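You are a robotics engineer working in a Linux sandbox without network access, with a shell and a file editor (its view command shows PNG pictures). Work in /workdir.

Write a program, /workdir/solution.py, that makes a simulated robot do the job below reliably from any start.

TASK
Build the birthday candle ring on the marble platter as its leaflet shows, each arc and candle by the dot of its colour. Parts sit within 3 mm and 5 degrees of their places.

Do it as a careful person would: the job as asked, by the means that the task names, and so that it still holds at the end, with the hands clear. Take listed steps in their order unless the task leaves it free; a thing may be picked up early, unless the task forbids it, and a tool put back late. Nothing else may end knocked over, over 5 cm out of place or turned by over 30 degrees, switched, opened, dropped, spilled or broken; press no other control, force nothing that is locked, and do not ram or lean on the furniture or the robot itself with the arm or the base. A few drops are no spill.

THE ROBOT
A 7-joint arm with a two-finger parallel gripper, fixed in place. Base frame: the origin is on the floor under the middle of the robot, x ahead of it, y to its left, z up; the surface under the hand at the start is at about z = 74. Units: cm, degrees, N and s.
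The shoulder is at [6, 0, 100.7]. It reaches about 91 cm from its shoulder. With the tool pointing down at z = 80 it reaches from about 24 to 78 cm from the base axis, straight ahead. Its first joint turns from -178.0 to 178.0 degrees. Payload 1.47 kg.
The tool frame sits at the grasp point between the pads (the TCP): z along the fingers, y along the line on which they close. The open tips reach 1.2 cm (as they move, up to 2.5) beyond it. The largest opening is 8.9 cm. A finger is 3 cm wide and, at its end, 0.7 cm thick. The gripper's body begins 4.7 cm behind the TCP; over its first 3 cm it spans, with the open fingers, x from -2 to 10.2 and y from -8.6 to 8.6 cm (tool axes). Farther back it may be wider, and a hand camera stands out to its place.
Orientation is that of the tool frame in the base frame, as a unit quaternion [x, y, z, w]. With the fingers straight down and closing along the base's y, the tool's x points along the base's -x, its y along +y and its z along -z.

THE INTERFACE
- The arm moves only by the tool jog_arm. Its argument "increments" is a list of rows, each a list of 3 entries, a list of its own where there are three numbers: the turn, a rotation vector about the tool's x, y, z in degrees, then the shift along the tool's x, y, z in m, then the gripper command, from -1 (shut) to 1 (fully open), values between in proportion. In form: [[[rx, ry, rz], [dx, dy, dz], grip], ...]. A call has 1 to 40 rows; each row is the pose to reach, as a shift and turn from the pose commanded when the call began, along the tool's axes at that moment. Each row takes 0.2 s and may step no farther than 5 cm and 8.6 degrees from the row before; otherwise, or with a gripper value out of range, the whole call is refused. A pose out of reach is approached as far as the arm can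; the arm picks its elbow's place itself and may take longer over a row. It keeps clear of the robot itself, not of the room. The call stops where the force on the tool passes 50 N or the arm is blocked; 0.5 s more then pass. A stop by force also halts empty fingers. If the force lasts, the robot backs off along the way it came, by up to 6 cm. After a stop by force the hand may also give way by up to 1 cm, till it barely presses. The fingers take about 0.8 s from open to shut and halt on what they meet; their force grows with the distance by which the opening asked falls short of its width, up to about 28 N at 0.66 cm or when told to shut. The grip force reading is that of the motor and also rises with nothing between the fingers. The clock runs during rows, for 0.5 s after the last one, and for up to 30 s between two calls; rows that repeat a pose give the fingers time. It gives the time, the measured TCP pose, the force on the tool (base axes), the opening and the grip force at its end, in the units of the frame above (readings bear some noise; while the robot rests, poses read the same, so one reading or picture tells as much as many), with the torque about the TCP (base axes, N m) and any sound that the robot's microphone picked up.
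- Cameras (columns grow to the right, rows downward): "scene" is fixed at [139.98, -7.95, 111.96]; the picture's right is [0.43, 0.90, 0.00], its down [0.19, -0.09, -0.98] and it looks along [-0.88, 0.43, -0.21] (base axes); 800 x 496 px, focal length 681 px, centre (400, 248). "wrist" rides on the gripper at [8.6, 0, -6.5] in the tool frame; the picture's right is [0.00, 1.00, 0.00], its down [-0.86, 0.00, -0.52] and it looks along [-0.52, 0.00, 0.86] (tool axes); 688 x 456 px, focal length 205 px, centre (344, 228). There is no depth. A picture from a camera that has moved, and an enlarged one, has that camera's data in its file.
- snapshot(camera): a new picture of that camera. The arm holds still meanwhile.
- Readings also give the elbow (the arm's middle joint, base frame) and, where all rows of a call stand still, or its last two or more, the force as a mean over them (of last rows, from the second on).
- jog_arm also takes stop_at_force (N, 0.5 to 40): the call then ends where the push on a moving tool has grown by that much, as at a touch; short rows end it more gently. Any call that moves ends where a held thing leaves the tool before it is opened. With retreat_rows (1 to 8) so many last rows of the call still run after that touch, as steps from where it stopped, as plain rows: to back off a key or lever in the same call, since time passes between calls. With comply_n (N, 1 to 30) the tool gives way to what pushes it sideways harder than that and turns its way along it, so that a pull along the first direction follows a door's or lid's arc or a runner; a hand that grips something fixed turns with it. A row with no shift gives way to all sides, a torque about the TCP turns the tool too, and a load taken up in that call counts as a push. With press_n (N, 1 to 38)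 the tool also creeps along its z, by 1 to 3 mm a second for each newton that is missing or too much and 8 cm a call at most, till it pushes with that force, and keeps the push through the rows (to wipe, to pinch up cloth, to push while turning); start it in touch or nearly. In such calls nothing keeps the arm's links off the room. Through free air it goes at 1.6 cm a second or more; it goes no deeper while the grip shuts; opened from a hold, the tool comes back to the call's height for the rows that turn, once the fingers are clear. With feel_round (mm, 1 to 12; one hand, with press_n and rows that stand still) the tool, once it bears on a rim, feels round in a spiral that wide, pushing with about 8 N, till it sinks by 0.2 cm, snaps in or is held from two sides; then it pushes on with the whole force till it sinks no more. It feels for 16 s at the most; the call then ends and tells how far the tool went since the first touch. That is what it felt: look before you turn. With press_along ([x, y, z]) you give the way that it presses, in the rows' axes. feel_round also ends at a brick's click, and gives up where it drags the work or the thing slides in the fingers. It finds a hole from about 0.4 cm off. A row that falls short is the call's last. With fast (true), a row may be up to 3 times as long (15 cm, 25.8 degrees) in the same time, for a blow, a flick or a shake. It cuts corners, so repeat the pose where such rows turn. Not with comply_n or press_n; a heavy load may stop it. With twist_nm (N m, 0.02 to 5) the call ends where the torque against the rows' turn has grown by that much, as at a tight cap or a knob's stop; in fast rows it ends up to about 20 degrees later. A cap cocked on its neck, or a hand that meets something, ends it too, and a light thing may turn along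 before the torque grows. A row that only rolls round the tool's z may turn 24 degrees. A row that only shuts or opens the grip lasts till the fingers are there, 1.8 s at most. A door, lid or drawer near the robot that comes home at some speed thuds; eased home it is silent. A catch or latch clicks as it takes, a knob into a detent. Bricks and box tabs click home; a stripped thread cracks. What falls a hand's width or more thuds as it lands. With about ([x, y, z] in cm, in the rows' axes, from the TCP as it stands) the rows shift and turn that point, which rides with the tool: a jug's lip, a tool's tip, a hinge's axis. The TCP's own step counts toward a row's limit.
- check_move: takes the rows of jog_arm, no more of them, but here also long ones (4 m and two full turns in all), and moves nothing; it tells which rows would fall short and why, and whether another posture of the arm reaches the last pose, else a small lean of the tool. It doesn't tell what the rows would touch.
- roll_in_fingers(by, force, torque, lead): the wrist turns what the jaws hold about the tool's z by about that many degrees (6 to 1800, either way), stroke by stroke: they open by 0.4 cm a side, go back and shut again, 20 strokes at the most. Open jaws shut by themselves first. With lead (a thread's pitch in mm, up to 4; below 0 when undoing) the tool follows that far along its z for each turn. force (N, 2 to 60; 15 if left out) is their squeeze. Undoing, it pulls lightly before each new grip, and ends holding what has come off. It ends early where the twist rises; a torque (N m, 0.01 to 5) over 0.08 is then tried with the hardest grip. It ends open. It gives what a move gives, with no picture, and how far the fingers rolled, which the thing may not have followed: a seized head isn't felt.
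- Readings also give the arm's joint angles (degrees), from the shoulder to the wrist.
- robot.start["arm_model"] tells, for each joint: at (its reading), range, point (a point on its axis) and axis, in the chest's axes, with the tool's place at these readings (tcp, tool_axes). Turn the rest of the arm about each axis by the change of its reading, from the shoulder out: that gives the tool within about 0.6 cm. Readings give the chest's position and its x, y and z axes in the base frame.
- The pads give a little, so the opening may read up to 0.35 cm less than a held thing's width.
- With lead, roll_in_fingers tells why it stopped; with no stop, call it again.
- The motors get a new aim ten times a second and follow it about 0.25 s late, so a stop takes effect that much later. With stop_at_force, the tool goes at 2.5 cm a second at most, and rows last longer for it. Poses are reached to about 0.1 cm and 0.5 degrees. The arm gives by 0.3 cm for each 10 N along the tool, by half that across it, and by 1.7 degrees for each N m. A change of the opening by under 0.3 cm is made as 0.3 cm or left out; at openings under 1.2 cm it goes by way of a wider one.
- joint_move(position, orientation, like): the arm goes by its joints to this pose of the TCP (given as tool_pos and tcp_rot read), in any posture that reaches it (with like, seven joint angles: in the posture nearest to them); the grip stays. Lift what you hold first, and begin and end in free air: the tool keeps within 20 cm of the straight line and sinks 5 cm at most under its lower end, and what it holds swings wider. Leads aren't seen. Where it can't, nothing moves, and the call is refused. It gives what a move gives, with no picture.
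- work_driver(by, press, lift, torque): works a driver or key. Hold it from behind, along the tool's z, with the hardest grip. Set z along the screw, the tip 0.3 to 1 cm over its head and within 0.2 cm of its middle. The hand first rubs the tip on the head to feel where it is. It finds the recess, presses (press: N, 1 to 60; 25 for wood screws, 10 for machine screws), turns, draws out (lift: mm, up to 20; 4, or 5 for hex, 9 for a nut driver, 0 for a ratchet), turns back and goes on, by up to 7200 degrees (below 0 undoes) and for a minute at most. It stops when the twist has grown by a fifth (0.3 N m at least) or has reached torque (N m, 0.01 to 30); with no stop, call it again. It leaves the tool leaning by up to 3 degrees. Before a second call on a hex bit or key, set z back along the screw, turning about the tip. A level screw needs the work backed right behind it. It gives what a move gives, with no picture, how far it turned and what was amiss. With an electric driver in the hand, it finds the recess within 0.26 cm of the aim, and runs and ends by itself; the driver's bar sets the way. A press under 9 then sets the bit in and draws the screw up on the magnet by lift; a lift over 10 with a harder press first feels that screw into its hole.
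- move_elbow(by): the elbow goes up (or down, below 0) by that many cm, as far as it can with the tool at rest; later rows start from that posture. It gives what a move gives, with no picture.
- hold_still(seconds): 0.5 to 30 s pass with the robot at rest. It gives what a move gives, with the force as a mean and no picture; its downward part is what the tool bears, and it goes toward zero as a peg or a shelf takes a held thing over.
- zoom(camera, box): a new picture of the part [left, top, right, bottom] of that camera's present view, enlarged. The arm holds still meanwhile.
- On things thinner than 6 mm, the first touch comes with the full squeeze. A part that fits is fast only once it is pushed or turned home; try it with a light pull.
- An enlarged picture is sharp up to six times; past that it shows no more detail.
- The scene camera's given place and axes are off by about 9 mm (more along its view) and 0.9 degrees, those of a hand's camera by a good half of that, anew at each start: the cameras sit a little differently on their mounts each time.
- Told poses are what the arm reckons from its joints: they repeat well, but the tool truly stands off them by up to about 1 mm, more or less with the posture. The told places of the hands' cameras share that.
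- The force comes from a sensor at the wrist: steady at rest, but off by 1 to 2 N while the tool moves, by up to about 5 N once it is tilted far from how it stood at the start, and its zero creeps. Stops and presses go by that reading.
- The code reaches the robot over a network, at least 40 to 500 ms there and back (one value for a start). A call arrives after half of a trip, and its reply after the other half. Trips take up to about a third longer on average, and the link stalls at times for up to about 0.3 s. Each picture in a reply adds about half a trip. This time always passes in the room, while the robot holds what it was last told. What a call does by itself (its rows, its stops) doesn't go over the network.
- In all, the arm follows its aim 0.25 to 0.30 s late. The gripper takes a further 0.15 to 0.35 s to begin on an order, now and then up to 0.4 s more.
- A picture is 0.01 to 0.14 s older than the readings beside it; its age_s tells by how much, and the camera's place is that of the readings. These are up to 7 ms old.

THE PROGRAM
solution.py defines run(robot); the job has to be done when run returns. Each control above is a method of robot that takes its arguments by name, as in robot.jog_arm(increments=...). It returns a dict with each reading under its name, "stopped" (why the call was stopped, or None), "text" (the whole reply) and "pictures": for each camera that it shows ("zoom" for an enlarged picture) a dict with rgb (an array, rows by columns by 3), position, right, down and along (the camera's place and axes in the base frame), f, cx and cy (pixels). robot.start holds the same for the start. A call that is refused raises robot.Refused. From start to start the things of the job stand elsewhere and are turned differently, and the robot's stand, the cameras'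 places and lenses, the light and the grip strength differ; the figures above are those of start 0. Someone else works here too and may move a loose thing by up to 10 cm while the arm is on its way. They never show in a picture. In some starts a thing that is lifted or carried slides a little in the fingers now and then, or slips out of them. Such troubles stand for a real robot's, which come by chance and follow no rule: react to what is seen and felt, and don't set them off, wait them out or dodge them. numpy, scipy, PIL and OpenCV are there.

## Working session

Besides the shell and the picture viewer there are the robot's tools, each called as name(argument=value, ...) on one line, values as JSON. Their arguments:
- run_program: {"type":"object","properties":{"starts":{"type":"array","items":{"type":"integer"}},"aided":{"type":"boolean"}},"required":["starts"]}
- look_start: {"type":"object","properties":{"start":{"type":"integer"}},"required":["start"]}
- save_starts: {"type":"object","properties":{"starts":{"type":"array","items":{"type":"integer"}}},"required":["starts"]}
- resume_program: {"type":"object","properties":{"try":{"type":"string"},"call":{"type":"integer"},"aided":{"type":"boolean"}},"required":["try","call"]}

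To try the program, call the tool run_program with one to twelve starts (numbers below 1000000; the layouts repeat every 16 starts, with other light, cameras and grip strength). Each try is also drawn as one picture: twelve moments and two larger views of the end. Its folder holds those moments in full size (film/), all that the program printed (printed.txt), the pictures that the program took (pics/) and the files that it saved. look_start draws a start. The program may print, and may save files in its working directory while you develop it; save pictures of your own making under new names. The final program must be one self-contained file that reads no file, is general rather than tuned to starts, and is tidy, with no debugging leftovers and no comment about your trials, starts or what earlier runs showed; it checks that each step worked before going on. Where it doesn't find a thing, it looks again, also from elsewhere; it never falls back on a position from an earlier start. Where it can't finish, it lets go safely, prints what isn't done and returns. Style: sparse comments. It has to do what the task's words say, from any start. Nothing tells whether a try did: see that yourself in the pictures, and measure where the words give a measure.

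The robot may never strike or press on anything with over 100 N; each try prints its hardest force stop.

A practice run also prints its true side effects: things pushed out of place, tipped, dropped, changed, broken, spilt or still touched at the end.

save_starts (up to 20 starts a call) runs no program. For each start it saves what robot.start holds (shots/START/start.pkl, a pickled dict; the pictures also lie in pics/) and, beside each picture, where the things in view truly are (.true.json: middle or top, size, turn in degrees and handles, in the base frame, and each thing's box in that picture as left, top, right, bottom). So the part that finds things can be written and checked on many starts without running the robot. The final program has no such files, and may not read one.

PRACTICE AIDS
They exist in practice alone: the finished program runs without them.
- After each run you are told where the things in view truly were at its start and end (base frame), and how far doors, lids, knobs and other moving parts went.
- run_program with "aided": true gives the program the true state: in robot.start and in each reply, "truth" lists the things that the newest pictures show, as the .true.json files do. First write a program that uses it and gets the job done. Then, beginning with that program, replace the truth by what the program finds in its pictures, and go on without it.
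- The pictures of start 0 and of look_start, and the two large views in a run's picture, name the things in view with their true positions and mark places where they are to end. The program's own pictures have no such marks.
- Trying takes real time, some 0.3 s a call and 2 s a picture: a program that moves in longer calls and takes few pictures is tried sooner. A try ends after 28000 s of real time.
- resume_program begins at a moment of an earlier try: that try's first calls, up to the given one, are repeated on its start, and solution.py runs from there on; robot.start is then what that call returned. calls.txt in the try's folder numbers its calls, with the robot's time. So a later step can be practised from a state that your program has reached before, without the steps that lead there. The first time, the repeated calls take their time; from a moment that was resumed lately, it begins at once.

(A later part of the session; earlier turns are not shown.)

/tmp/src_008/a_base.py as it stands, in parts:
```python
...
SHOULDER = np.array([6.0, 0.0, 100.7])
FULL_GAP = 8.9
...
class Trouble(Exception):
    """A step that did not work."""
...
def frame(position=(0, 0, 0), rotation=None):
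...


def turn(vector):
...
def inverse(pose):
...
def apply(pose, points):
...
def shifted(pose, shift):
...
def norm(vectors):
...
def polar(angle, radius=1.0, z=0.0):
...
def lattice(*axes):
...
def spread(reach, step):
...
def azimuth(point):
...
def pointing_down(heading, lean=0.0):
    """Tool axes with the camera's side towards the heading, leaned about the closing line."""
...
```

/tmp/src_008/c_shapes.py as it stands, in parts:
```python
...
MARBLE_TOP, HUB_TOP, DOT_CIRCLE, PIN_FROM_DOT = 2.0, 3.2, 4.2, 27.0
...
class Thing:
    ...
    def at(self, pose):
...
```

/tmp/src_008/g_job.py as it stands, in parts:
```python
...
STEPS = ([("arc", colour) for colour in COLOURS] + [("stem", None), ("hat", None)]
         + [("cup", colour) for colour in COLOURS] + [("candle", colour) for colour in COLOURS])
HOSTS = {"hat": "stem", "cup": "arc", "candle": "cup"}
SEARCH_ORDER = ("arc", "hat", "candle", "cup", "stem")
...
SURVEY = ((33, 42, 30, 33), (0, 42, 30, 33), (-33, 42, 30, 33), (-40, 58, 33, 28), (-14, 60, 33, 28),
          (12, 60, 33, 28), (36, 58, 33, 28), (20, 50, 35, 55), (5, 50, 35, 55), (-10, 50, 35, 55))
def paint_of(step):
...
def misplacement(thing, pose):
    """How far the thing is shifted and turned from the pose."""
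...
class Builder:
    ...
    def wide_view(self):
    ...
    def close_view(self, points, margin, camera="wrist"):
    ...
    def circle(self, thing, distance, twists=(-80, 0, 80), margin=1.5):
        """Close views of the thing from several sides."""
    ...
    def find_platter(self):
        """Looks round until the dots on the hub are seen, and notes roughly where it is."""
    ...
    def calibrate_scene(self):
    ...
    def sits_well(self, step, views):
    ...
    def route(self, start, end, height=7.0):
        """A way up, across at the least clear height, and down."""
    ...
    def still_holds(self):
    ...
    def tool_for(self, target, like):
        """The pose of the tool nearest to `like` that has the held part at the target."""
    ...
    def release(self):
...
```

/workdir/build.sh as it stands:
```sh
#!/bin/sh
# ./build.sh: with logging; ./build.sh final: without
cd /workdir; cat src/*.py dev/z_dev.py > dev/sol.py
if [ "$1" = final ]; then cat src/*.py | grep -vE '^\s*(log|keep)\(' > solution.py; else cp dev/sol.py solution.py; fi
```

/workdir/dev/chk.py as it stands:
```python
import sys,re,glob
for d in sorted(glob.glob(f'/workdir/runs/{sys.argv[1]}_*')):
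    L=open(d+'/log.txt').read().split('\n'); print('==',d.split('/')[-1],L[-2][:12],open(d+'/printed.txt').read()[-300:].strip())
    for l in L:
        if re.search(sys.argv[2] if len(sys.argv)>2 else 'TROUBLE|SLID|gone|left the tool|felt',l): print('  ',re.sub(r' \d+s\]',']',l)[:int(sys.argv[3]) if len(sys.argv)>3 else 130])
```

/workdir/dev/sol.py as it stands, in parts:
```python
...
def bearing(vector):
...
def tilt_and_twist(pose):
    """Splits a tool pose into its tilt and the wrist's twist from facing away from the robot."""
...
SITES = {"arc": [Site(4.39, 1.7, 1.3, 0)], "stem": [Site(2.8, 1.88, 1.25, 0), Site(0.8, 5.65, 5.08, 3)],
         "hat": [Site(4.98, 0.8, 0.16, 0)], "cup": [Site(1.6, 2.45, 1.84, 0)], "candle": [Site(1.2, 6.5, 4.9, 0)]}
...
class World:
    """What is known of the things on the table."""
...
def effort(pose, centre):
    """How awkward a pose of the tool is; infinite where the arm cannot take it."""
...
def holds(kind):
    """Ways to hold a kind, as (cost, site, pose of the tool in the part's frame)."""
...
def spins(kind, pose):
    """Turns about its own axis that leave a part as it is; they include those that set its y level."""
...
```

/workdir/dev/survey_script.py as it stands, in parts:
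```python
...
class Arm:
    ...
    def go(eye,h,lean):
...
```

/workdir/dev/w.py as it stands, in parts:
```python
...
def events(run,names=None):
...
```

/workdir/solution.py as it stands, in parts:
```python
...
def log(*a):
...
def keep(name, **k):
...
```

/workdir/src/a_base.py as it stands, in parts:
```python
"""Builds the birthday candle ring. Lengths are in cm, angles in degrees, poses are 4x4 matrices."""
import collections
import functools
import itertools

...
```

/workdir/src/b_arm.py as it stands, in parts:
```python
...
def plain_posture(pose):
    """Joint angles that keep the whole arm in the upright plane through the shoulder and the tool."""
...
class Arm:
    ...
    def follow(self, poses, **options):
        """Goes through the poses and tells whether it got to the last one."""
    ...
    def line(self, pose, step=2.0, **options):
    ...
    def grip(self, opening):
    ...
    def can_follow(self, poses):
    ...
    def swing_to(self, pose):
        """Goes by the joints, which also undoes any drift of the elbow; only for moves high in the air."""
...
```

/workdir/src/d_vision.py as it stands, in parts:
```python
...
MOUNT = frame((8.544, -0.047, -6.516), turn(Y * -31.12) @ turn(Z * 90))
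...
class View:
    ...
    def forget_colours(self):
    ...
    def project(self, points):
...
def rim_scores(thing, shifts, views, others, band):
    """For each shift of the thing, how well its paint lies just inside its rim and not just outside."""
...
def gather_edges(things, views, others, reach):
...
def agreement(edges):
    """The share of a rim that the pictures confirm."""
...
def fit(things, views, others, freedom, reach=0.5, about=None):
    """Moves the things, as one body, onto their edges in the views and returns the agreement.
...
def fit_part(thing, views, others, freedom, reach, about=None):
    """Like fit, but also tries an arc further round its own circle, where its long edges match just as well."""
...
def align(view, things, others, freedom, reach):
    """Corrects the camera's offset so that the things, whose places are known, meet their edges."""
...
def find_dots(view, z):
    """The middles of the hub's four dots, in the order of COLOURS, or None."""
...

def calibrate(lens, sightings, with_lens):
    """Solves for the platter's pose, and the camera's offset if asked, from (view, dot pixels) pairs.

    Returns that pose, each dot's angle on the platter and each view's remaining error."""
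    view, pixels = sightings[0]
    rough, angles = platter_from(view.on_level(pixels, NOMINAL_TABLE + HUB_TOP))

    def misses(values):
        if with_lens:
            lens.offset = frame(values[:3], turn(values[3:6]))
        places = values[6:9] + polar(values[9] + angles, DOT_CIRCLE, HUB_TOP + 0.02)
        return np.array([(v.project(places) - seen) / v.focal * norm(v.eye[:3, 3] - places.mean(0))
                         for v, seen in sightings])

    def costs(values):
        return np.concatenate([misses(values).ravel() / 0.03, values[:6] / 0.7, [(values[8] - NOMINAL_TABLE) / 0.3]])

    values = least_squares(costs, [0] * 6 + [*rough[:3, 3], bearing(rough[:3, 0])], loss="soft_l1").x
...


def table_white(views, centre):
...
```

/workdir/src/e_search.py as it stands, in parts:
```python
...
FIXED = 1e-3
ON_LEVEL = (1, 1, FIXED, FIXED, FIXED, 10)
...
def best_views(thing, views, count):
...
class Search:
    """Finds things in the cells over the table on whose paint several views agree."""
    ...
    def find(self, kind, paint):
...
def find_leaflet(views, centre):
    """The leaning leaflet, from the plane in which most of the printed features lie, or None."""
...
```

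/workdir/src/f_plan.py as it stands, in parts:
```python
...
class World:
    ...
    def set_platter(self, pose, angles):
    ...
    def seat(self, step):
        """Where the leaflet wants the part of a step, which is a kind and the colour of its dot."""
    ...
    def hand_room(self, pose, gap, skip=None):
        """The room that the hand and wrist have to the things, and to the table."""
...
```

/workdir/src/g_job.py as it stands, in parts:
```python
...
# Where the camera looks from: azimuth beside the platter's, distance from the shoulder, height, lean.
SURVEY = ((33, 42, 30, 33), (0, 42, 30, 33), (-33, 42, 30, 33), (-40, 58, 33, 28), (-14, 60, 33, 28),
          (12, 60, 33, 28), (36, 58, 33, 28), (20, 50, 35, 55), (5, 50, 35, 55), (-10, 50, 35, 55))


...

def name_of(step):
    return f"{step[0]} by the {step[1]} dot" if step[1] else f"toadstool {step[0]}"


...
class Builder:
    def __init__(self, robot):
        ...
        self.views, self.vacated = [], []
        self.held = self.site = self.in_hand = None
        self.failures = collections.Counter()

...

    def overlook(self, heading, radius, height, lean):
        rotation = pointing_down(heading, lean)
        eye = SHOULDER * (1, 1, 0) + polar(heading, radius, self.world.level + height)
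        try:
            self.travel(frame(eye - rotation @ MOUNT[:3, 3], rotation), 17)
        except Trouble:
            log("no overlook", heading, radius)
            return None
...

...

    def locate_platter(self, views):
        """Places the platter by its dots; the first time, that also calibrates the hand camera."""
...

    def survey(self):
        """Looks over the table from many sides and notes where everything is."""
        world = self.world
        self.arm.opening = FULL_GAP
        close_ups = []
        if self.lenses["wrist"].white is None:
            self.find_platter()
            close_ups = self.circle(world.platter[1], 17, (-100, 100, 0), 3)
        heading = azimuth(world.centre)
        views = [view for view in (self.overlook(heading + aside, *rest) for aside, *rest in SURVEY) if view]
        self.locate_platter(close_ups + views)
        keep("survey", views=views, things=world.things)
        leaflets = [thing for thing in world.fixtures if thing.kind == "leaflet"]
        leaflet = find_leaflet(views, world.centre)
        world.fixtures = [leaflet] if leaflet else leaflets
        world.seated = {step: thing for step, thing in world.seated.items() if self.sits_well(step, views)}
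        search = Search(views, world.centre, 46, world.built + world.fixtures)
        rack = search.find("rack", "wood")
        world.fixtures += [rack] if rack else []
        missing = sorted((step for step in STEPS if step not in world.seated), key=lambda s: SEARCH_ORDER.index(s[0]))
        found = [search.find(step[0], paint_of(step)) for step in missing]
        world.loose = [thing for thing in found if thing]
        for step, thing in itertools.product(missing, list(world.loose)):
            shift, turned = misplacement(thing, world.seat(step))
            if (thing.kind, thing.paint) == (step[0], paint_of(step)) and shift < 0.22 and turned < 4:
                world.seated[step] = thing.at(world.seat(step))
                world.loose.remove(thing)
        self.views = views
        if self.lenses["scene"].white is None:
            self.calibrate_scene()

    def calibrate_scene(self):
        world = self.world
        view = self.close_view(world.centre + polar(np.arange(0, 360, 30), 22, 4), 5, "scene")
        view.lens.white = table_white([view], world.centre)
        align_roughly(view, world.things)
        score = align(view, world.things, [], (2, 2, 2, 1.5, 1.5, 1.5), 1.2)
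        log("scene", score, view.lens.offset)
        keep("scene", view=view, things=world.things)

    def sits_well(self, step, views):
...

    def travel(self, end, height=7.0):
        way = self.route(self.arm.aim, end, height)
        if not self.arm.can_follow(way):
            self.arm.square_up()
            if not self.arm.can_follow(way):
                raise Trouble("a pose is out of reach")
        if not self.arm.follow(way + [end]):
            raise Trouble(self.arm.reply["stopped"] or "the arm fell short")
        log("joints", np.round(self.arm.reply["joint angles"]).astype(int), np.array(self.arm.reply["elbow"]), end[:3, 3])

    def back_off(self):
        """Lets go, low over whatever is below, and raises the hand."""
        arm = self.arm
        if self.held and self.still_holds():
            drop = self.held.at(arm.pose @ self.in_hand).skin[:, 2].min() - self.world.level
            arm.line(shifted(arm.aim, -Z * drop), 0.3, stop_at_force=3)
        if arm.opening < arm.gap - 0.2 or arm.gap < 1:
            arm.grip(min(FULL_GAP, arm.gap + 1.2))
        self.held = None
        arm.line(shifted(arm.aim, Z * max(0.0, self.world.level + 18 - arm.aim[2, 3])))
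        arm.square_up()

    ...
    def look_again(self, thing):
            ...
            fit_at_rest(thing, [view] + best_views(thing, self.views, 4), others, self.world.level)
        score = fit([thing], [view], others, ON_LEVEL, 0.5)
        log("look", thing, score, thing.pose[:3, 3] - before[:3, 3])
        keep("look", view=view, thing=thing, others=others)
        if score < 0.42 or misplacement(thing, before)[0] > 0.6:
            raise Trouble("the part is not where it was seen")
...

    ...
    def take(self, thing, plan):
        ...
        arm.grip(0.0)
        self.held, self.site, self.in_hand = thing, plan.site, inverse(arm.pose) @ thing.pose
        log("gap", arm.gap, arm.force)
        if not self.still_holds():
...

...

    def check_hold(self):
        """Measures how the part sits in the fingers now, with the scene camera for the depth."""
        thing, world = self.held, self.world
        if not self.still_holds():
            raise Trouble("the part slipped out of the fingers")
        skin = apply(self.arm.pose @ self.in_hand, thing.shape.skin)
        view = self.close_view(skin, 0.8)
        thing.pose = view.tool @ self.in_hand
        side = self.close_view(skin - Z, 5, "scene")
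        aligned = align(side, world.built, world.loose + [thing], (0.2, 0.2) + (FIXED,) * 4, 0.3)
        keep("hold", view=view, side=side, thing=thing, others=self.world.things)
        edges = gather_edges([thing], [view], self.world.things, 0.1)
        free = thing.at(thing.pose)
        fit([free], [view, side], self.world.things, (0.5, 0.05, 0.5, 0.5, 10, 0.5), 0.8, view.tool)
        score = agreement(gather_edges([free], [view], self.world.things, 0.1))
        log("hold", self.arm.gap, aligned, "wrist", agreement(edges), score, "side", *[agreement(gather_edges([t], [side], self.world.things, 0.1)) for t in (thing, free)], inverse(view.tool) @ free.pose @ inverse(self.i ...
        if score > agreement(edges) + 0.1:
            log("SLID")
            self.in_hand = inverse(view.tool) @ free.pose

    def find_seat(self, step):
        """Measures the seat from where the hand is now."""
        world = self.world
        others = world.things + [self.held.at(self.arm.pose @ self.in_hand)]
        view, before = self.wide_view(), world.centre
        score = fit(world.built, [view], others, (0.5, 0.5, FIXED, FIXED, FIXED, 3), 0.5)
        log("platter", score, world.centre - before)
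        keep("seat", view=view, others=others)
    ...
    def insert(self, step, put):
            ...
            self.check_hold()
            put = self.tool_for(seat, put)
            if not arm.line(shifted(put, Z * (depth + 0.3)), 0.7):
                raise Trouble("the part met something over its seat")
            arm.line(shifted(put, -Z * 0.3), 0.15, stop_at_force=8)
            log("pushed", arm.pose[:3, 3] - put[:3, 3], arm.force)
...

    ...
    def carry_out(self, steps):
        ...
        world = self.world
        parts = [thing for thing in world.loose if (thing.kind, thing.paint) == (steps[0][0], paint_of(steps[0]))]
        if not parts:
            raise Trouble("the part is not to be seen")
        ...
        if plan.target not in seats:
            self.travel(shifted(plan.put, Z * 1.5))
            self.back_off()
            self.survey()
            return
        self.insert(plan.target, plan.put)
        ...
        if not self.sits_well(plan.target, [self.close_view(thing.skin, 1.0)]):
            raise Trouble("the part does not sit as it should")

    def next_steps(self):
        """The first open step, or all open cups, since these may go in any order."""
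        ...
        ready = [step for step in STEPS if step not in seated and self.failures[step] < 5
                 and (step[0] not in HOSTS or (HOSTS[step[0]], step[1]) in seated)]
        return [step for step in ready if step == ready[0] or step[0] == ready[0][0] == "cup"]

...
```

```bash
cd /workdir && cat > /tmp/ed.py <<'E'
import re
def sub(path, old, new, count=1):
    s=open(path).read(); assert old in s, (path, old[:60]); open(path,'w').write(s.replace(old,new,count))
def method(path, name, new):
    s=open(path).read()
    m=re.search(r'^( *)def '+name+r'\(.*?(?=^\1(?:def |# -|@|class )|^\S|\Z)', s, re.S|re.M); assert m, name
    tail=m[0][len(m[0].rstrip('\n')):]
    open(path,'w').write(s[:m.start()]+(new.strip('\n')+tail if new else '')+s[m.end():])
G='/workdir/src/g_job.py'; F='/workdir/src/f_plan.py'; E='/workdir/src/e_search.py'; D='/workdir/src/d_vision.py'; B='/workdir/src/b_arm.py'; A='/workdir/src/a_base.py'; C='/workdir/src/c_shapes.py'
E
cp /tmp/ed.py dev/ed.py; cd dev; python3 - <<'EOF'
from ed import *
sub(A,'import collections\n','import collections\nimport contextlib\n')
sub(G,'''SURVEY = ((33, 42, 30, 33), (0, 42, 30, 33), (-33, 42, 30, 33), (-40, 58, 33, 28), (-14, 60, 33, 28),
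          (12, 60, 33, 28), (36, 58, 33, 28), (20, 50, 35, 55), (5, 50, 35, 55), (-10, 50, 35, 55))
''','''SURVEY = ((-10, 50, 35, 55), (5, 50, 35, 55), (20, 50, 35, 55),
          (38, 58, 33, 28), (12, 60, 33, 28), (-14, 60, 33, 28), (-40, 58, 33, 28),
          (-33, 44, 31, 28), (0, 44, 31, 28), (33, 44, 31, 28),
          (42, 32, 31, 8), (6, 32, 31, 8), (-30, 32, 31, 8))
HIGH = 22.0
''')
method(G,'overlook','''
    def overlook(self, heading, radius, height, lean):
        rotation = pointing_down(heading, lean)
        eye = SHOULDER * (1, 1, 0) + polar(heading, radius, self.world.level + height)
        return self.wide_view() if self.arm.swing_to(frame(eye - rotation @ MOUNT[:3, 3], rotation)) else None
''')
method(G,'locate_platter','''
    def calibrate_wrist(self, views):
        lens = self.lenses["wrist"]
        sightings = [(view, find_dots(view, self.world.level + HUB_TOP)) for view in views]
        sightings = [(view, view.project(dots)) for view, dots in sightings if dots is not None]
        if len(sightings) < 4:
            raise Trouble("the platter's dots were not seen often enough")
        pose, angles, errors = calibrate(lens, sightings)
        log("calibrated", pose, errors, lens.offset)
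        if np.sort(errors)[-2] > 0.2:
            lens.offset = np.eye(4)
            raise Trouble("the views of the platter do not agree")
        self.world.set_platter(pose, angles)
        lens.white = table_white(views, self.world.centre)
        for view in views:
            view.forget_colours()

    def track_platter(self, views):
        """Measures the platter anew, and searches round its place if it has been moved."""
        world = self.world
        views = best_views(world.platter[1], views, 6)
        for _ in range(2):
            score = fit(world.built, views, world.built, ON_LEVEL, 0.5)
            log("tracked", score, world.platter[0].pose)
            if score > 0.5:
                return
            hub, dots = world.platter[1], [thing for thing in world.platter if thing.kind == "dot"]
            shifts = lattice(spread(12, 0.4), spread(12, 0.4), [0])
            pose = shifted(hub.pose, shifts[rim_scores(hub, shifts, views, [], 0.4).argmax()])
            moves = [pose @ frame(rotation=turn(Z * yaw)) @ inverse(hub.pose) for yaw in range(0, 360, 4)]
            move = max(moves, key=lambda m: sum(rim_scores(dot.at(m @ dot.pose), np.zeros((1, 3)), views, [], 0.3)[0]
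                                                for dot in dots))
            world.set_platter(move @ hub.pose, list(world.dot_angles.values()))
        raise Trouble("the platter is not to be seen")
''')
method(G,'survey','''
    def survey(self):
        """Looks over the table from many sides and notes where everything is."""
        world, first_time = self.world, self.lenses["wrist"].white is None
        self.arm.grip(FULL_GAP)
        if first_time:
            self.find_platter()
            self.views = self.circle(world.platter[1], 17, (-100, 100, 0), 3)
        heading = azimuth(world.centre) + (0, 6, -6)[sum(self.failures.values()) % 3]
        views = [view for view in (self.overlook(heading + aside, *rest) for aside, *rest in SURVEY) if view]
        if len(views) < 6:
            raise Trouble("the table cannot be looked over")
        if first_time:
            self.calibrate_wrist(self.views + views)
        keep("survey", views=views, things=world.things)
        self.track_platter(views)
        self.views = views
        for step in reversed(STEPS):
            bears_another = any(host_of(other) == step for other in world.seated)
            if step in world.seated and not bears_another and not self.sits_well(step, views):
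                del world.seated[step]
        if len(world.seated) < len(STEPS):
            self.find_parts()
        if self.lenses["scene"].white is None:
            self.calibrate_scene()

    def find_parts(self):
        world = self.world
        leaflet = find_leaflet(self.views, world.centre)
        world.fixtures = [leaflet] if leaflet else [thing for thing in world.fixtures if thing.kind == "leaflet"]
        search = Search(self.views, world.centre, 46, world.built + world.fixtures)
        rack = search.find("rack", "wood")
        world.fixtures += [rack] if rack else []
        missing = sorted((step for step in STEPS if step not in world.seated), key=lambda s: SEARCH_ORDER.index(s[0]))
        world.loose = [thing for thing in (search.find(step[0], paint_of(step)) for step in missing) if thing]
        for step in missing:
            for thing in self.parts_for(step):
                shift, turned = misplacement(thing, world.seat(step))
                if shift < 0.25 and turned < 4:
                    world.seated[step] = thing.at(world.seat(step))
                    world.loose.remove(thing)

    def parts_for(self, step):
        return [thing for thing in self.world.loose if (thing.kind, thing.paint) == (step[0], paint_of(step))]
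''')
sub(G,'''def name_of(step):''','''def host_of(step):
    return (HOSTS[step[0]], step[1]) if step[0] in HOSTS else None


def name_of(step):''')
method(G,'travel','''
    def travel(self, end, height=7.0):
        arm = self.arm
        way = self.route(arm.aim, end, height)
        if not arm.can_follow(way):
            self.straighten()
            way = self.route(arm.aim, end, height)
            if not arm.can_follow(way):
                raise Trouble("a pose is out of reach")
        if not arm.follow(way + [end]):
            raise Trouble(arm.reply["stopped"] or "the arm fell short")
        log("joints", np.round(self.arm.reply["joint angles"]).astype(int), np.array(self.arm.reply["elbow"]), end[:3, 3])

    def straighten(self):
        """Raises the hand and points it down, with the arm in its plain posture."""
        arm = self.arm
        if arm.line(shifted(arm.aim, Z * max(0.0, self.world.level + HIGH - arm.aim[2, 3])), 3.0):
            heading, radius = azimuth(arm.aim[:3, 3]), np.clip(norm((arm.aim[:3, 3] - SHOULDER)[:2]), 30, 50)
            arm.swing_to(frame(SHOULDER * (1, 1, 0) + polar(heading, radius, arm.aim[2, 3]), pointing_down(heading)))
''')
method(G,'back_off','''
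    def set_down(self, pose):
        """Lays the held part at a pose, or else on whatever is below it, and lets go."""
        arm, rest = self.arm, pose @ inverse(self.in_hand)
        with contextlib.suppress(Trouble):
            self.travel(shifted(rest, Z * 3))
        arm.line(shifted(arm.aim, Z * min(0.0, rest[2, 3] - 0.1 - arm.aim[2, 3])), 0.2, stop_at_force=3)
        self.release()

    def back_off(self):
        """Puts back what is held and raises the hand."""
        arm = self.arm
        if self.held and self.still_holds():
            self.set_down(self.taken_from)
        elif arm.opening == 0:
            arm.grip(min(FULL_GAP, arm.gap + 0.9))
        self.held = None
        self.straighten()
''')
sub(G,'self.held = self.site = self.in_hand = None','self.held = self.site = self.in_hand = self.taken_from = None')
sub(G,'''        self.held, self.site, self.in_hand = thing, plan.site, inverse(arm.pose) @ thing.pose
''','''        self.held, self.site, self.taken_from = thing, plan.site, thing.pose
        self.in_hand = inverse(arm.pose) @ thing.pose
''')
sub(G,'score = fit([thing], [view], others, ON_LEVEL, 0.5)','score = fit_part(thing, [view], others, ON_LEVEL, 0.5)')
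sub(G,'if score < 0.42 or misplacement(thing, before)[0] > 0.6:','if score < 0.55 or misplacement(thing, before)[0] > 0.6:')
method(G,'check_hold','''
    def check_hold(self):
        """Finds out whether the part has slid in the fingers; the scene camera gives the view from the side."""
        thing, world = self.held, self.world
        if not self.still_holds():
            raise Trouble("the part slipped out of the fingers")
        skin = apply(self.arm.pose @ self.in_hand, thing.shape.skin)
        view, side = self.close_view(skin, 1.0), self.close_view(skin - Z, 5, "scene")
        thing.pose = view.tool @ self.in_hand
        align(side, world.built, world.loose + [thing], (0.2, 0.2) + (FIXED,) * 4, 0.3)
        keep("hold", view=view, side=side, thing=thing, others=self.world.things)

        def support(guess):
            return sum(weight * agreement(gather_edges([guess], [picture], world.things, 0.1))
                       for picture, weight in ((view, 1.0), (side, 0.4)))

        best = support(thing) + 0.12
        for lean in (0, -8, 8, -18, 18, -30, 30):
            guess = thing.at(view.tool @ frame(Z, turn(Y * lean)) @ frame(-Z) @ inverse(view.tool) @ thing.pose)
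            fit([guess], [view, side], world.things, (0.5, 0.05, 0.5, 0.5, 10, 2), 0.8, view.tool)
            score = support(guess)
            log("hold", self.arm.gap, lean, support(thing), score, inverse(view.tool) @ guess.pose @ inverse(thing.pose) @ view.tool, "SLID" * (score > best))
            if score > best:
                best, self.in_hand = score, inverse(view.tool) @ guess.pose
            if best > 0.72:
                break
''')
sub(G,'''            put = self.tool_for(seat, put)
''','''            put = self.tool_for(seat, put)
            if min(self.world.hand_room(put, arm.gap + 0.9)) < -0.2:
                raise Trouble("the part has slid too far in the fingers")
''')
sub(G,'''            self.travel(shifted(plan.put, Z * 1.5))
            self.back_off()
            self.survey()
''','''            self.set_down(plan.put @ self.in_hand)
            self.straighten()
            self.survey()
''')
sub(G,'''        parts = [thing for thing in world.loose if (thing.kind, thing.paint) == (steps[0][0], paint_of(steps[0]))]
''','''        parts = self.parts_for(steps[0])
''')
sub(G,'''            raise Trouble("the part does not sit as it should")
''','''            raise Trouble("the part does not sit as it should")
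        self.straighten()
''')
sub(G,'''(step[0] not in HOSTS or (HOSTS[step[0]], step[1]) in seated)]''','''(host_of(step) is None or host_of(step) in seated)]''')
sub(D,'''def calibrate(lens, sightings, with_lens):
    """Solves for the platter's pose, and the camera's offset if asked, from (view, dot pixels) pairs.''','''def calibrate(lens, sightings):
    """Solves for the camera's offset and the platter's pose from (view, dot pixels) pairs.''')
sub(D,'''        if with_lens:
            lens.offset = frame(values[:3], turn(values[3:6]))''','''        lens.offset = frame(values[:3], turn(values[3:6]))''')
sub(G,'''        self.back_off()
        for step in STEPS:''','''        with contextlib.suppress(Trouble, self.robot.Refused):
            self.back_off()
        for step in STEPS:''')
EOF
cd ..; ./build.sh; python3 -m pyflakes solution.py 2>/dev/null | head; cd dev; python3 -c "
from w import *
for a,r,h,l in SURVEY:
    R=pointing_down(60+a,l); p=frame(SHOULDER*(1,1,0)+polar(60+a,r,74+h)-R@MOUNT[:3,3],R); print(np.round(plain_posture(p)),round(p[2,3]-74,1))
print(plain_posture(frame([9.84,41.9,104.74],Rotation.from_quat([0.001,1,0,0]).as_matrix())))"
```

```text
[ 50.  -9.   0. 156.   0. -21.  -0.] 24.3
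[ 65.  -9.   0. 156.   0. -21.  -0.] 24.3
[ 80.  -9.   0. 156.   0. -21.  -0.] 24.3
[ 98.  -4.   0. 131.   0.  24.  -0.] 23.2
[ 72.  -0.   0. 127.   0.  25.  -0.] 23.2
[ 46.  -0.   0. 127.   0.  25.  -0.] 23.2
[ 20.  -4.   0. 131.   0.  24.  -0.] 23.2
[ 27. -31.   0. 159.   0.  24.  -0.] 21.2
[ 60. -31.   0. 159.   0.  24.  -0.] 21.2
[ 93. -31.   0. 159.   0.  24.  -0.] 21.2
[102. -57.   0. 160.   0.  69.  -0.] 23.4
[ 66. -57.   0. 160.   0.  69.  -0.] 23.4
[ 30. -57.   0. 160.   0.  69.  -0.] 23.4
[84.76365397396476, -11.41162295371861, 0.0, 115.7813719434798, 0.0, 75.63025101023881, -95.12175450520624]
```

```bash
cd /workdir/dev && python3 - <<'EOF'
from ed import *
sub(G,'''        arm = self.arm
        if self.held and self.still_holds():
            self.set_down(self.taken_from)''','''        arm = self.arm
        arm.grip(arm.opening)
        if self.held and self.still_holds():
            self.set_down(self.taken_from)''')
EOF
cd ..; ./build.sh
```

```text
(no output)
```

run_program(starts=[12,13])

```text
start 12: the program ran to its end; ended at 571 s after 440 calls; force stops 0; side effects: none; picture: runs/009_start12/film.png
truly, at the start (base frame, cm): round marble platter middle [28.2, 45.5, 75.7], turned 0.0 degrees; red wooden arc middle [6.0, 47.9, 75.0], turned 42.0 degrees; brass candle cup middle [46.6, 70.1, 75.4], turned -134.0 degrees; red candle middle [50.3, 38.3, 80.0], turned 0.0 degrees; yellow wooden arc middle [6.2, 32.3, 75.0], turned 45.0 degrees; brass candle cup middle [55.5, 38.6, 75.4], turned -142.0 degrees; yellow candle middle [50.3, 47.5, 80.0], turned 0.0 degrees; green wooden arc middle [3.0, 55.9, 75.0], turned 39.0 degrees; brass candle cup middle [35.9, 61.9, 75.4], turned 160.0 degrees; green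 candle middle [50.3, 33.7, 80.0], turned 0.0 degrees; blue wooden arc middle [2.8, 39.1, 75.0], turned 30.0 degrees; brass candle cup middle [54.4, 50.5, 75.4], turned -113.0 degrees; blue candle middle [50.3, 42.9, 80.0], turned 0.0 degrees; toadstool stem middle [36.2, 29.0, 76.9], turned -57.0 degrees; toadstool hat middle [28.1, 30.1, 75.2], turned 102.0 degrees; candle rack middle [47.5, 43.0, 75.0], turned 0.0 degrees
truly, at the end (base frame, cm): round marble platter middle [28.2, 45.5, 75.7], turned 0.0 degrees; red wooden arc middle [32.4, 50.4, 77.0], turned 0.0 degrees; brass candle cup middle [33.8, 40.1, 78.0], turned -170.0 degrees; red candle middle [33.7, 51.0, 82.5], turned 24.0 degrees; yellow wooden arc middle [23.3, 49.8, 77.0], turned 90.0 degrees; brass candle cup middle [33.7, 51.0, 78.0], turned 115.0 degrees; yellow candle middle [22.8, 51.1, 82.5], turned 18.0 degrees; green wooden arc middle [24.0, 40.6, 77.0], turned 179.0 degrees; brass candle cup middle [22.8, 51.1, 78.0], turned -173.0 degrees; green candle middle [22.8, 40.1, 82.5], turned 32.0 degrees; blue wooden arc middle [33.2, 41.2, 77.0], turned -89.0 degrees; brass candle cup middle [22.8, 40.1, 78.0], turned -39.0 degrees; blue candle middle [33.8, 40.1, 82.5], turned 4.0 degrees; toadstool stem middle [28.2, 45.6, 79.0], turned -44.0 degrees; toadstool hat middle [28.2, 45.6, 82.3], turned 127.0 degrees; candle rack middle [47.5, 43.0, 75.0], turned 0.0 degrees

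start 13: the program ran to its end; ended at 1211 s after 877 calls; force stops 0; side effects: none; picture: runs/009_start13/film.png
truly, at the start (base frame, cm): round marble platter middle [44.2, -23.7, 75.7], turned -86.0 degrees; red wooden arc middle [43.3, -2.6, 75.0], turned -51.0 degrees; brass candle cup middle [26.6, -50.6, 75.4], turned 84.0 degrees; red candle middle [39.3, -46.5, 80.0], turned -87.0 degrees; yellow wooden arc middle [27.3, -1.2, 75.0], turned -45.0 degrees; brass candle cup middle [21.7, -34.4, 75.4], turned -169.0 degrees; yellow candle middle [48.5, -46.1, 80.0], turned -87.0 degrees; green wooden arc middle [54.7, 2.5, 75.0], turned -20.0 degrees; brass candle cup middle [28.6, -32.1, 75.4], turned -111.0 degrees; green candle middle [34.7, -46.8, 80.0], turned -87.0 degrees; blue wooden arc middle [34.2, -2.9, 75.0], turned -55.0 degrees; brass candle cup middle [28.8, -24.6, 75.4], turned 167.0 degrees; blue candle middle [43.9, -46.3, 80.0], turned -87.0 degrees; toadstool stem middle [59.6, -41.1, 75.6], turned -70.0 degrees; toadstool hat middle [24.7, -17.0, 75.2], turned 128.0 degrees; candle ring leaflet middle [71.5, -27.3, 87.3], turned -91.0 degrees
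truly, at the end (base frame, cm): round marble platter middle [44.2, -23.7, 75.7], turned -86.0 degrees; red wooden arc middle [49.4, -27.6, 77.0], turned -86.0 degrees; brass candle cup middle [38.5, -18.6, 78.0], turned 66.0 degrees; red candle middle [50.1, -28.8, 82.5], turned -79.0 degrees; yellow wooden arc middle [48.2, -18.5, 77.0], turned 4.0 degrees; brass candle cup middle [50.1, -28.8, 78.0], turned -136.0 degrees; yellow candle middle [49.4, -17.9, 82.5], turned -69.0 degrees; green wooden arc middle [39.1, -19.7, 77.0], turned 94.0 degrees; brass candle cup middle [39.2, -29.6, 78.0], turned -99.0 degrees; green candle middle [38.6, -18.6, 82.5], turned -68.0 degrees; blue wooden arc middle [40.3, -28.9, 77.0], turned -177.0 degrees; brass candle cup middle [49.4, -17.9, 78.0], turned -173.0 degrees; blue candle middle [39.2, -29.6, 82.5], turned -83.0 degrees; toadstool stem middle [49.1, -1.8, 75.3], turned 20.0 degrees; toadstool hat middle [24.7, -17.0, 75.2], turned 128.0 degrees
Not done: toadstool stem (the part cannot be gripped where it is).
Not done: toadstool hat (it has no seat yet).
```

```bash
cd /workdir; python3 dev/chk.py 009 'TROUBLE|SLID|gone|left the tool|felt|refused|check|tracked|calibr|stem|examined' 170 | head -90; grep swung runs/009_start13/log.txt | head -8 | cut -c1-140
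```

```text
== 009_start12 [440 64s] sw 
   [45] calibrated [28.2,45.51,73.99]r[0.0,0.0,134.6] [0.01,0.01,0.02,0.04,0.03,0.03,0.06] [0.15,0.02,0.81]r[0.7,0.3,0.0]
   [45] tracked 0.90 [28.21,45.52,73.99]r[-0.0,0.0,134.7]
   [45] found <cream stem [36.25,28.97,73.99] t0.0 b102> 0.86
   [83] hold 4.35 0 0.43 1.28 [-0.05,-0.01,0.08]r[0.0,-3.7,1.1] SLID
   [86] felt [0.0,0.06,-0.05] [0.58,-2.09,7.2]
   [103] STOP stopped in row 9: the held thing left the tool; the commanded pose is now the measured one [0.1,0.1,-0.3]
   [103] TROUBLE ('arc', 'blue') stopped in row 9: the held thing left the tool; the commanded pose is now the measured one
   [129] swing refused [101.7, -30.9, 1.4, 159.2, 1.2, 23.7, -0.8] it found no way there; nothing moved
   [133] tracked 0.78 [28.19,45.49,73.99]r[-0.0,0.0,134.7]
   [133] found <cream stem [36.25,28.98,73.99] t0.0 b-17> 0.85
   [151] felt [-0.1,-0.1,-0.03] [-0.82,-1.84,4.94]
   [181] PLAN <cream stem [36.25,28.98,73.99] t0.0 b-17> ('stem', None) 4.13 4.30 [0.0,-0.0] [0.0,-7.0]
   [184] look <cream stem [36.19,28.95,73.99] t0.0 b-159> 0.91 [-0.06,-0.03,0.0]
   [199] sits ('stem', None) 0.96 0.08 0.13
   [355] hold 1.16 0 0.92 1.19 [0.02,-0.01,-0.05]r[-0.1,-0.7,-0.0] SLID
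   [433] swing refused [101.6, -30.8, 1.5, 158.9, 1.5, 24.0, -0.9] it found no way there; nothing moved
   [437] tracked 0.74 [28.25,45.51,73.99]r[-0.0,0.0,135.2]
== 009_start13 [877 186s] s Not done: toadstool stem (the part cannot be gripped where it is).
Not done: toadstool hat (it has no seat yet).
   [45] swing refused [8.5, -57.2, 0.0, 160.5, 0.3, 68.4, -0.7] it found no way there; nothing moved
   [46] swing refused [8.5, -57.2, 0.0, 160.5, 0.3, 68.4, -0.7] it found no way there; nothing moved
   [46] calibrated [44.19,-23.64,73.93]r[0.0,0.0,48.6] [0.01,0.01,0.01,0.09,0.02,0.02,0.03,0.06] [0.1,-0.53,0.37]r[-0.0,-0.6,0.2]
   [46] tracked 0.90 [44.19,-23.67,73.93]r[0.0,-0.0,48.6]
   [46] found <cream stem [56.9,-41.69,74.66] t73.0 b14> 0.82
   [130] hold 4.36 0 0.38 1.09 [-0.03,0.0,0.32]r[0.1,1.0,0.4] SLID
   [149] examined 0.92 <cream stem [56.86,-41.62,74.77] t75.1 b12> 0.48 <cream stem [62.58,-40.43,75.68] t95.6 b-168>
   [151] PLAN <cream stem [56.86,-41.62,74.77] t75.1 b12> 1 5.81 4.30 [26.0,-131.0] [21.0,0.0]
   [155] look <cream stem [56.87,-41.61,74.76] t75.0 b12> 0.91 [0.01,0.01,-0.0]
   [192] swing refused [9.8, -57.0, 0.5, 160.3, 0.4, 68.4, -0.4] it found no way there; nothing moved
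   [193] swing refused [9.8, -57.0, 0.5, 160.3, 0.4, 68.4, -0.4] it found no way there; nothing moved
   [193] tracked 0.79 [44.25,-23.66,73.93]r[-0.0,0.0,48.7]
   [193] found <cream stem [45.42,-2.3,75.8] t102.5 b178> 0.81
   [205] examined 0.89 <cream stem [45.41,-2.28,75.72] t101.2 b178> 0.38 <cream stem [39.7,-1.91,74.44] t77.7 b-6>
   [207] PLAN <cream stem [45.41,-2.28,75.72] t101.2 b178> 1 2.69 4.30 [5.0,1.0] [21.0,0.0]
   [210] look <cream stem [45.42,-2.27,75.72] t101.1 b178> 0.94 [0.01,0.01,-0.01]
   [245] swing refused [9.7, -56.9, 0.2, 160.4, 0.3, 68.3, -0.5] it found no way there; nothing moved
   [246] swing refused [9.7, -56.9, 0.2, 160.4, 0.3, 68.3, -0.5] it found no way there; nothing moved
   [246] tracked 0.80 [44.26,-23.66,73.93]r[-0.0,0.0,48.7]
   [246] found <cream stem [36.25,-3.09,75.58] t96.0 b175> 0.79
   [258] examined 0.88 <cream stem [36.22,-3.09,75.43] t94.9 b175> 0.40 <cream stem [30.41,-2.47,74.78] t83.7 b-8>
   [260] PLAN <cream stem [36.22,-3.09,75.43] t94.9 b175> 1 2.65 4.30 [11.0,1.0] [9.0,0.0]
   [263] look <cream stem [36.23,-3.12,75.43] t94.9 b175> 0.95 [0.0,-0.03,-0.01]
   [299] swing refused [9.9, -57.3, 0.1, 160.5, 0.1, 68.4, -0.5] it found no way there; nothing moved
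   [300] swing refused [9.9, -57.3, 0.1, 160.5, 0.1, 68.4, -0.5] it found no way there; nothing moved
   [300] tracked 0.78 [44.25,-23.67,73.93]r[-0.0,0.0,48.7]
   [300] found <cream stem [45.42,-2.72,75.51] t96.6 b176> 0.83
   [312] examined 0.92 <cream stem [45.42,-2.71,75.41] t94.7 b176> 0.41 <cream stem [39.61,-2.14,74.75] t83.3 b-8>
   [314] PLAN <cream stem [45.42,-2.71,75.41] t94.7 b176> 1 2.65 4.30 [11.0,-0.0] [9.0,0.0]
   [317] look <cream stem [45.41,-2.72,75.42] t94.7 b176> 0.95 [-0.01,-0.01,0.0]
   [352] swing refused [9.8, -57.1, 0.1, 160.5, 0.2, 68.3, -0.5] it found no way there; nothing moved
   [353] swing refused [9.8, -57.1, 0.1, 160.5, 0.2, 68.3, -0.5] it found no way there; nothing moved
   [353] tracked 0.79 [44.25,-23.67,73.93]r[-0.0,0.0,48.7]
   [353] found <cream stem [36.06,-2.45,75.89] t102.2 b175> 0.81
   [365] examined 0.87 <cream stem [36.02,-2.44,75.68] t101.0 b175> 0.39 <cream stem [30.29,-1.85,74.32] t78.5 b-7>
   [367] PLAN <cream stem [36.02,-2.44,75.68] t101.0 b175> 2 2.68 4.30 [5.0,-1.0] [21.0,0.0]
   [370] look <cream stem [36.02,-2.47,75.67] t100.9 b175> 0.94 [-0.0,-0.03,-0.0]
   [406] swing refused [9.8, -56.9, 0.1, 160.4, 0.1, 68.5, -0.3] it found no way there; nothing moved
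   [407] swing refused [9.8, -56.9, 0.1, 160.4, 0.1, 68.5, -0.3] it found no way there; nothing moved
   [407] tracked 0.80 [44.25,-23.65,73.93]r[-0.0,0.0,48.7]
   [407] found <cream stem [44.21,-1.58,75.78] t102.5 b-178> 0.80
   [419] examined 0.88 <cream stem [44.21,-1.57,75.69] t100.9 b-178> 0.37 <cream stem [38.44,-1.73,74.3] t80.4 b2>
   [421] PLAN <cream stem [44.21,-1.57,75.69] t100.9 b-178> 1 2.68 4.30 [5.0,5.0] [21.0,0.0]
   [424] look <cream stem [44.24,-1.58,75.69] t101.0 b-178> 0.95 [0.03,-0.01,0.0]
   [430] STOP stopped in row 7: the held thing left the tool; the commanded pose is now the measured one [0.7,0.0,-0.1]
   [459] swing refused [9.5, -57.3, 0.6, 160.6, 0.5, 68.4, -0.4] it found no way there; nothing moved
   [460] swing refused [9.5, -57.3, 0.6, 160.6, 0.5, 68.4, -0.4] it found no way there; nothing moved
   [460] tracked 0.78 [44.26,-23.65,73.93]r[-0.0,0.0,48.7]
   [460] found <cream stem [46.22,-1.27,75.45] t95.7 b-10> 0.89
   [472] examined 0.94 <cream stem [46.2,-1.25,75.45] t95.1 b-10> 0.40 <cream stem [51.99,-2.18,74.38] t75.4 b171>
   [472] TROUBLE ('stem', None) the part cannot be gripped where it is
   [501] swing refused [-19.4, -56.6, -0.1, 160.1, -0.3, 68.5, 0.3] it found no way there; nothing moved
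   [501] tracked 0.80 [44.24,-23.67,73.93]r[-0.0,0.0,48.7]
   [501] found <cream stem [46.22,-1.29,75.45] t95.7 b-10> 0.90
   [513] examined 0.94 <cream stem [46.2,-1.26,75.42] t94.9 b-10> 0.41 <cream stem [52.0,-2.27,74.47] t76.7 b170>
   [513] TROUBLE ('stem', None) the part cannot be gripped where it is
   [540] swing refused [3.4, -57.2, 0.6, 160.4, 0.6, 68.5, -0.7] it found no way there; nothing moved
   [541] swing refused [3.4, -57.2, 0.6, 160.4, 0.6, 68.5, -0.7] it found no way there; nothing moved
   [541] tracked 0.78 [44.27,-23.66,73.93]r[-0.0,0.0,48.6]
   [541] found <cream stem [46.23,-1.27,75.52] t95.7 b-10> 0.88
   [553] examined 0.93 <cream stem [46.2,-1.25,75.46] t95.2 b-10> 0.41 <cream stem [51.99,-2.3,74.48] t76.3 b170>
   [553] TROUBLE ('stem', None) the part cannot be gripped where it is
   [580] swing refused [9.8, -57.4, 0.1, 160.7, 0.2, 68.3, -0.6] it found no way there; nothing moved
   [581] swing refused [9.8, -57.4, 0.1, 160.7, 0.2, 68.3, -0.6] it found no way there; nothing moved
   [581] tracked 0.79 [44.26,-23.67,73.93]r[-0.0,0.0,48.7]
   [581] found <cream stem [46.23,-1.28,75.48] t95.7 b-10> 0.86
   [593] examined 0.93 <cream stem [46.2,-1.26,75.45] t95.0 b-10> 0.40 <cream stem [51.99,-2.29,74.51] t76.8 b170>
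   [593] TROUBLE ('stem', None) the part cannot be gripped where it is
   [622] swing refused [-19.3, -56.6, -0.3, 160.1, -0.4, 68.7, 0.4] it found no way there; nothing moved
   [622] tracked 0.79 [44.24,-23.65,73.93]r[-0.0,0.0,48.7]
[3 0s] swung [-11,-15,0,118,0,77,0] [-11,-15,0,118,0,77,0] [-0.01,-0.02,0.05]r[-0.1,0.0,-0.2]
[5 0s] swung [-11,-32,0,149,0,33,0] [-11,-32,0,149,0,33,0] [0.02,0.04,0.01]r[-0.0,0.1,0.1]
[7 1s] swung [4,-32,0,149,0,33,0] [4,-32,0,149,0,33,0] [-0.01,-0.03,-0.04]r[-0.4,0.0,0.2]
[23 1s] swung [-45,-9,2,156,-1,-21,1] [-43,-9,0,156,0,-21,0] [-0.03,0.06,-0.02]r[-0.1,-0.2,-0.1]
[25 1s] swung [-30,-9,2,156,1,-21,-1] [-28,-9,0,156,0,-21,0] [-0.07,-0.03,0.04]r[-0.3,-0.2,-0.2]
[27 1s] swung [-13,-9,1,156,2,-21,-2] [-13,-9,0,156,0,-21,0] [-0.02,-0.01,-0.05]r[-0.3,-0.1,0.1]
[29 1s] swung [3,-4,2,131,1,24,0] [5,-4,0,131,0,24,0] [0.01,-0.03,0.06]r[0.1,-0.1,0.1]
[31 1s] swung [-10,0,-11,127,1,25,-1] [-21,0,0,127,0,25,0] [-0.02,0.18,-0.01]r[0.1,-0.0,0.1]Exception ignored on flushing sys.stdout:
BrokenPipeError: [Errno 32] Broken pipe
```

View /workdir/runs/009_start13/film.png

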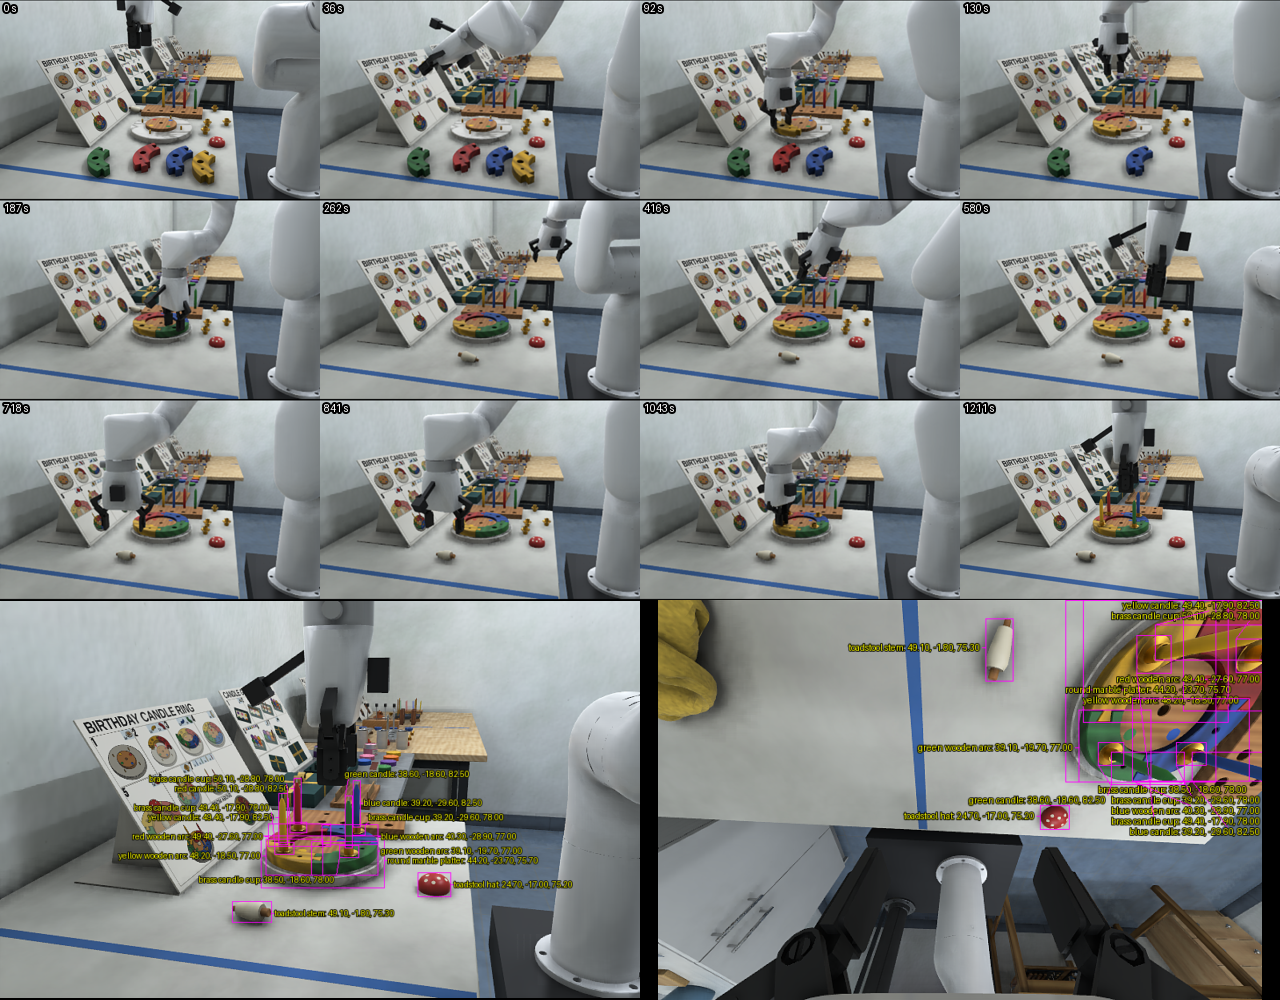

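```bash
cd /workdir/dev && export OMP_NUM_THREADS=1 OPENBLAS_NUM_THREADS=1 && cat > t17.py <<'E'
from w import *
L=[e for e in events('009_start13',('look',)) if e.thing.kind=='stem']
pickle.dump([[(t.kind,t.paint,t.pose) for t in [e.thing]+e.others] for e in L],open('/tmp/stems.pkl','wb'))
def world_of(T):
    W=World(); P=[t for t in T if t.kind=='hub'][0].pose
    W.set_platter(P,[round(bearing(apply(inverse(P),t.middle))) for t in T if t.kind=='dot'])
    W.fixtures=[t for t in T if t.kind in('rack','leaflet')]
    for t in T:
        if t.kind in SITES:
            st=[s for s in STEPS if s[0]==t.kind and misplacement(t,W.seat(s))[0]<.3]
            if st: W.seated[st[0]]=t
            else: W.loose.append(t)
    return W
e=L[1]; W=world_of([e.thing]+e.others); t=e.thing; seat=W.seat(('stem',None))
for c,site,h in holds('stem'):
    if site.width<1: continue
    lean=np.degrees(np.arctan2(h[0,2],-h[2,2]))
    if lean<0: continue
    o=[]
    for P in (t.pose,seat):
        ps=[P@s@h for s in spins('stem',P)]; ef=[effort(p,W.centre) for p in ps]; p=ps[np.argmin(ef)]
        o+=[round(min(ef),1),round(norm(tilt_and_twist(p)[0])),round(tilt_and_twist(p)[1]),np.round(W.hand_room(p,3.7,t),2)]
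    print(round(c,1),round(lean),*o)
E
python3 t17.py
```

```text
2.0 0 inf 101 1 [  3.   -19.01] 0.0 0 2 [0.21 3.41]
2.7 0 inf 101 1 [  3.   -19.07] 0.0 0 2 [0.49 3.69]
1.2 0 inf 101 1 [  3.   -17.94] 0.0 0 2 [0.21 3.41]
2.0 0 inf 101 1 [  3.   -17.99] 0.0 0 2 [0.49 3.69]
1.4 0 inf 101 1 [  3.   -17.35] 0.0 0 2 [0.21 3.41]
2.2 0 inf 101 1 [  3.  -17.4] 0.0 0 2 [0.49 3.69]
1.6 0 inf 101 1 [  3.   -17.05] 0.0 0 2 [0.21 3.41]
2.4 0 inf 101 1 [  3.   -17.11] 0.0 0 2 [0.49 3.69]
1.9 0 inf 101 1 [  3.   -16.89] 0.0 0 2 [0.21 3.41]
2.6 0 inf 101 1 [  3.   -16.94] 0.0 0 2 [0.49 3.69]
1.8 12 inf 113 1 [  3.   -22.29] 0.2 12 2 [0.21 3.4 ]
2.2 12 inf 113 1 [  3.   -22.33] 0.2 12 2 [0.32 3.51]
1.8 12 inf 113 1 [  3.   -21.99] 0.2 12 2 [0.21 3.4 ]
2.4 12 inf 113 1 [  3.   -22.05] 0.2 12 2 [0.38 3.57]
2.0 12 inf 113 1 [  3.   -21.82] 0.2 12 2 [0.21 3.4 ]
2.6 12 inf 113 1 [  3.  -21.9] 0.2 12 2 [0.42 3.6 ]
2.1 24 inf 125 1 [  3.   -26.23] 0.6 24 2 [0.21 3.4 ]
2.4 24 inf 125 1 [  3.   -26.27] 0.6 24 2 [0.26 3.46]
2.1 24 inf 125 1 [  3.   -26.05] 0.6 24 2 [0.21 3.4 ]
2.6 24 inf 125 1 [  3.   -26.13] 0.6 24 2 [0.34 3.53]
2.4 36 inf 137 1 [  3.   -29.58] 1.4 36 2 [0.19 3.39]
2.2 36 inf 137 1 [  3.   -29.38] 1.4 36 2 [0.19 3.39]
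2.6 36 inf 137 1 [  3.   -29.46] 1.4 36 2 [0.28 3.48]
2.2 48 inf 149 1 [  3.   -31.64] 2.6 48 2 [0.19 3.38]
2.6 48 inf 149 1 [  3.   -31.74] 2.6 48 2 [0.26 3.45]
2.1 60 inf 161 1 [  3.  -32.7] 4.0 60 2 [0.17 3.36]
2.6 60 inf 161 1 [  3.   -32.86] 4.0 60 2 [0.25 3.45]
1.8 72 inf 173 1 [  3.   -32.42] inf 72 -120 [-1.69  1.7 ]
2.6 72 inf 173 1 [  3.   -32.78] inf 72 -120 [-1.69  1.82]
1.7 84 inf 175 1 [  3.   -31.06] inf 84 -120 [-1.7  -0.51]
1.3 84 inf 175 1 [  3.   -30.36] inf 84 -119 [-1.66 -0.59]
2.6 84 inf 175 1 [  3.  -31.5] inf 84 -120 [-1.68 -0.47]
1.4 96 inf 163 1 [  3.  -28.6] inf 96 -120 [-1.69 -3.6 ]
1.1 96 inf 163 1 [  3.   -27.94] inf 96 -119 [-1.64 -3.52]
2.4 96 inf 163 1 [  3.   -29.03] inf 96 -121 [-1.68 -3.64]
1.7 96 inf 163 1 [  3.   -28.65] inf 96 -120 [-1.68 -3.43]
1.3 96 inf 163 1 [  3.   -27.99] inf 96 -120 [-1.7  -3.35]
2.6 96 inf 163 1 [  3.   -29.08] inf 96 -121 [-1.68 -3.47]
1.4 108 inf 151 1 [  3.   -27.11] inf 108 -120 [-1.69 -9.29]
1.1 108 inf 151 1 [  3.  -26.5] inf 108 -120 [-1.68 -9.07]
2.4 108 inf 151 1 [  3.  -27.5] inf 108 -121 [-1.64 -9.43]
1.7 108 inf 151 1 [  3.   -27.19] inf 108 -120 [-1.65 -9.13]
1.3 108 inf 151 1 [  3.   -26.58] inf 108 -120 [-1.68 -8.91]
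2.6 108 inf 151 1 [  3.   -27.58] inf 108 -121 [-1.68 -9.27]
```

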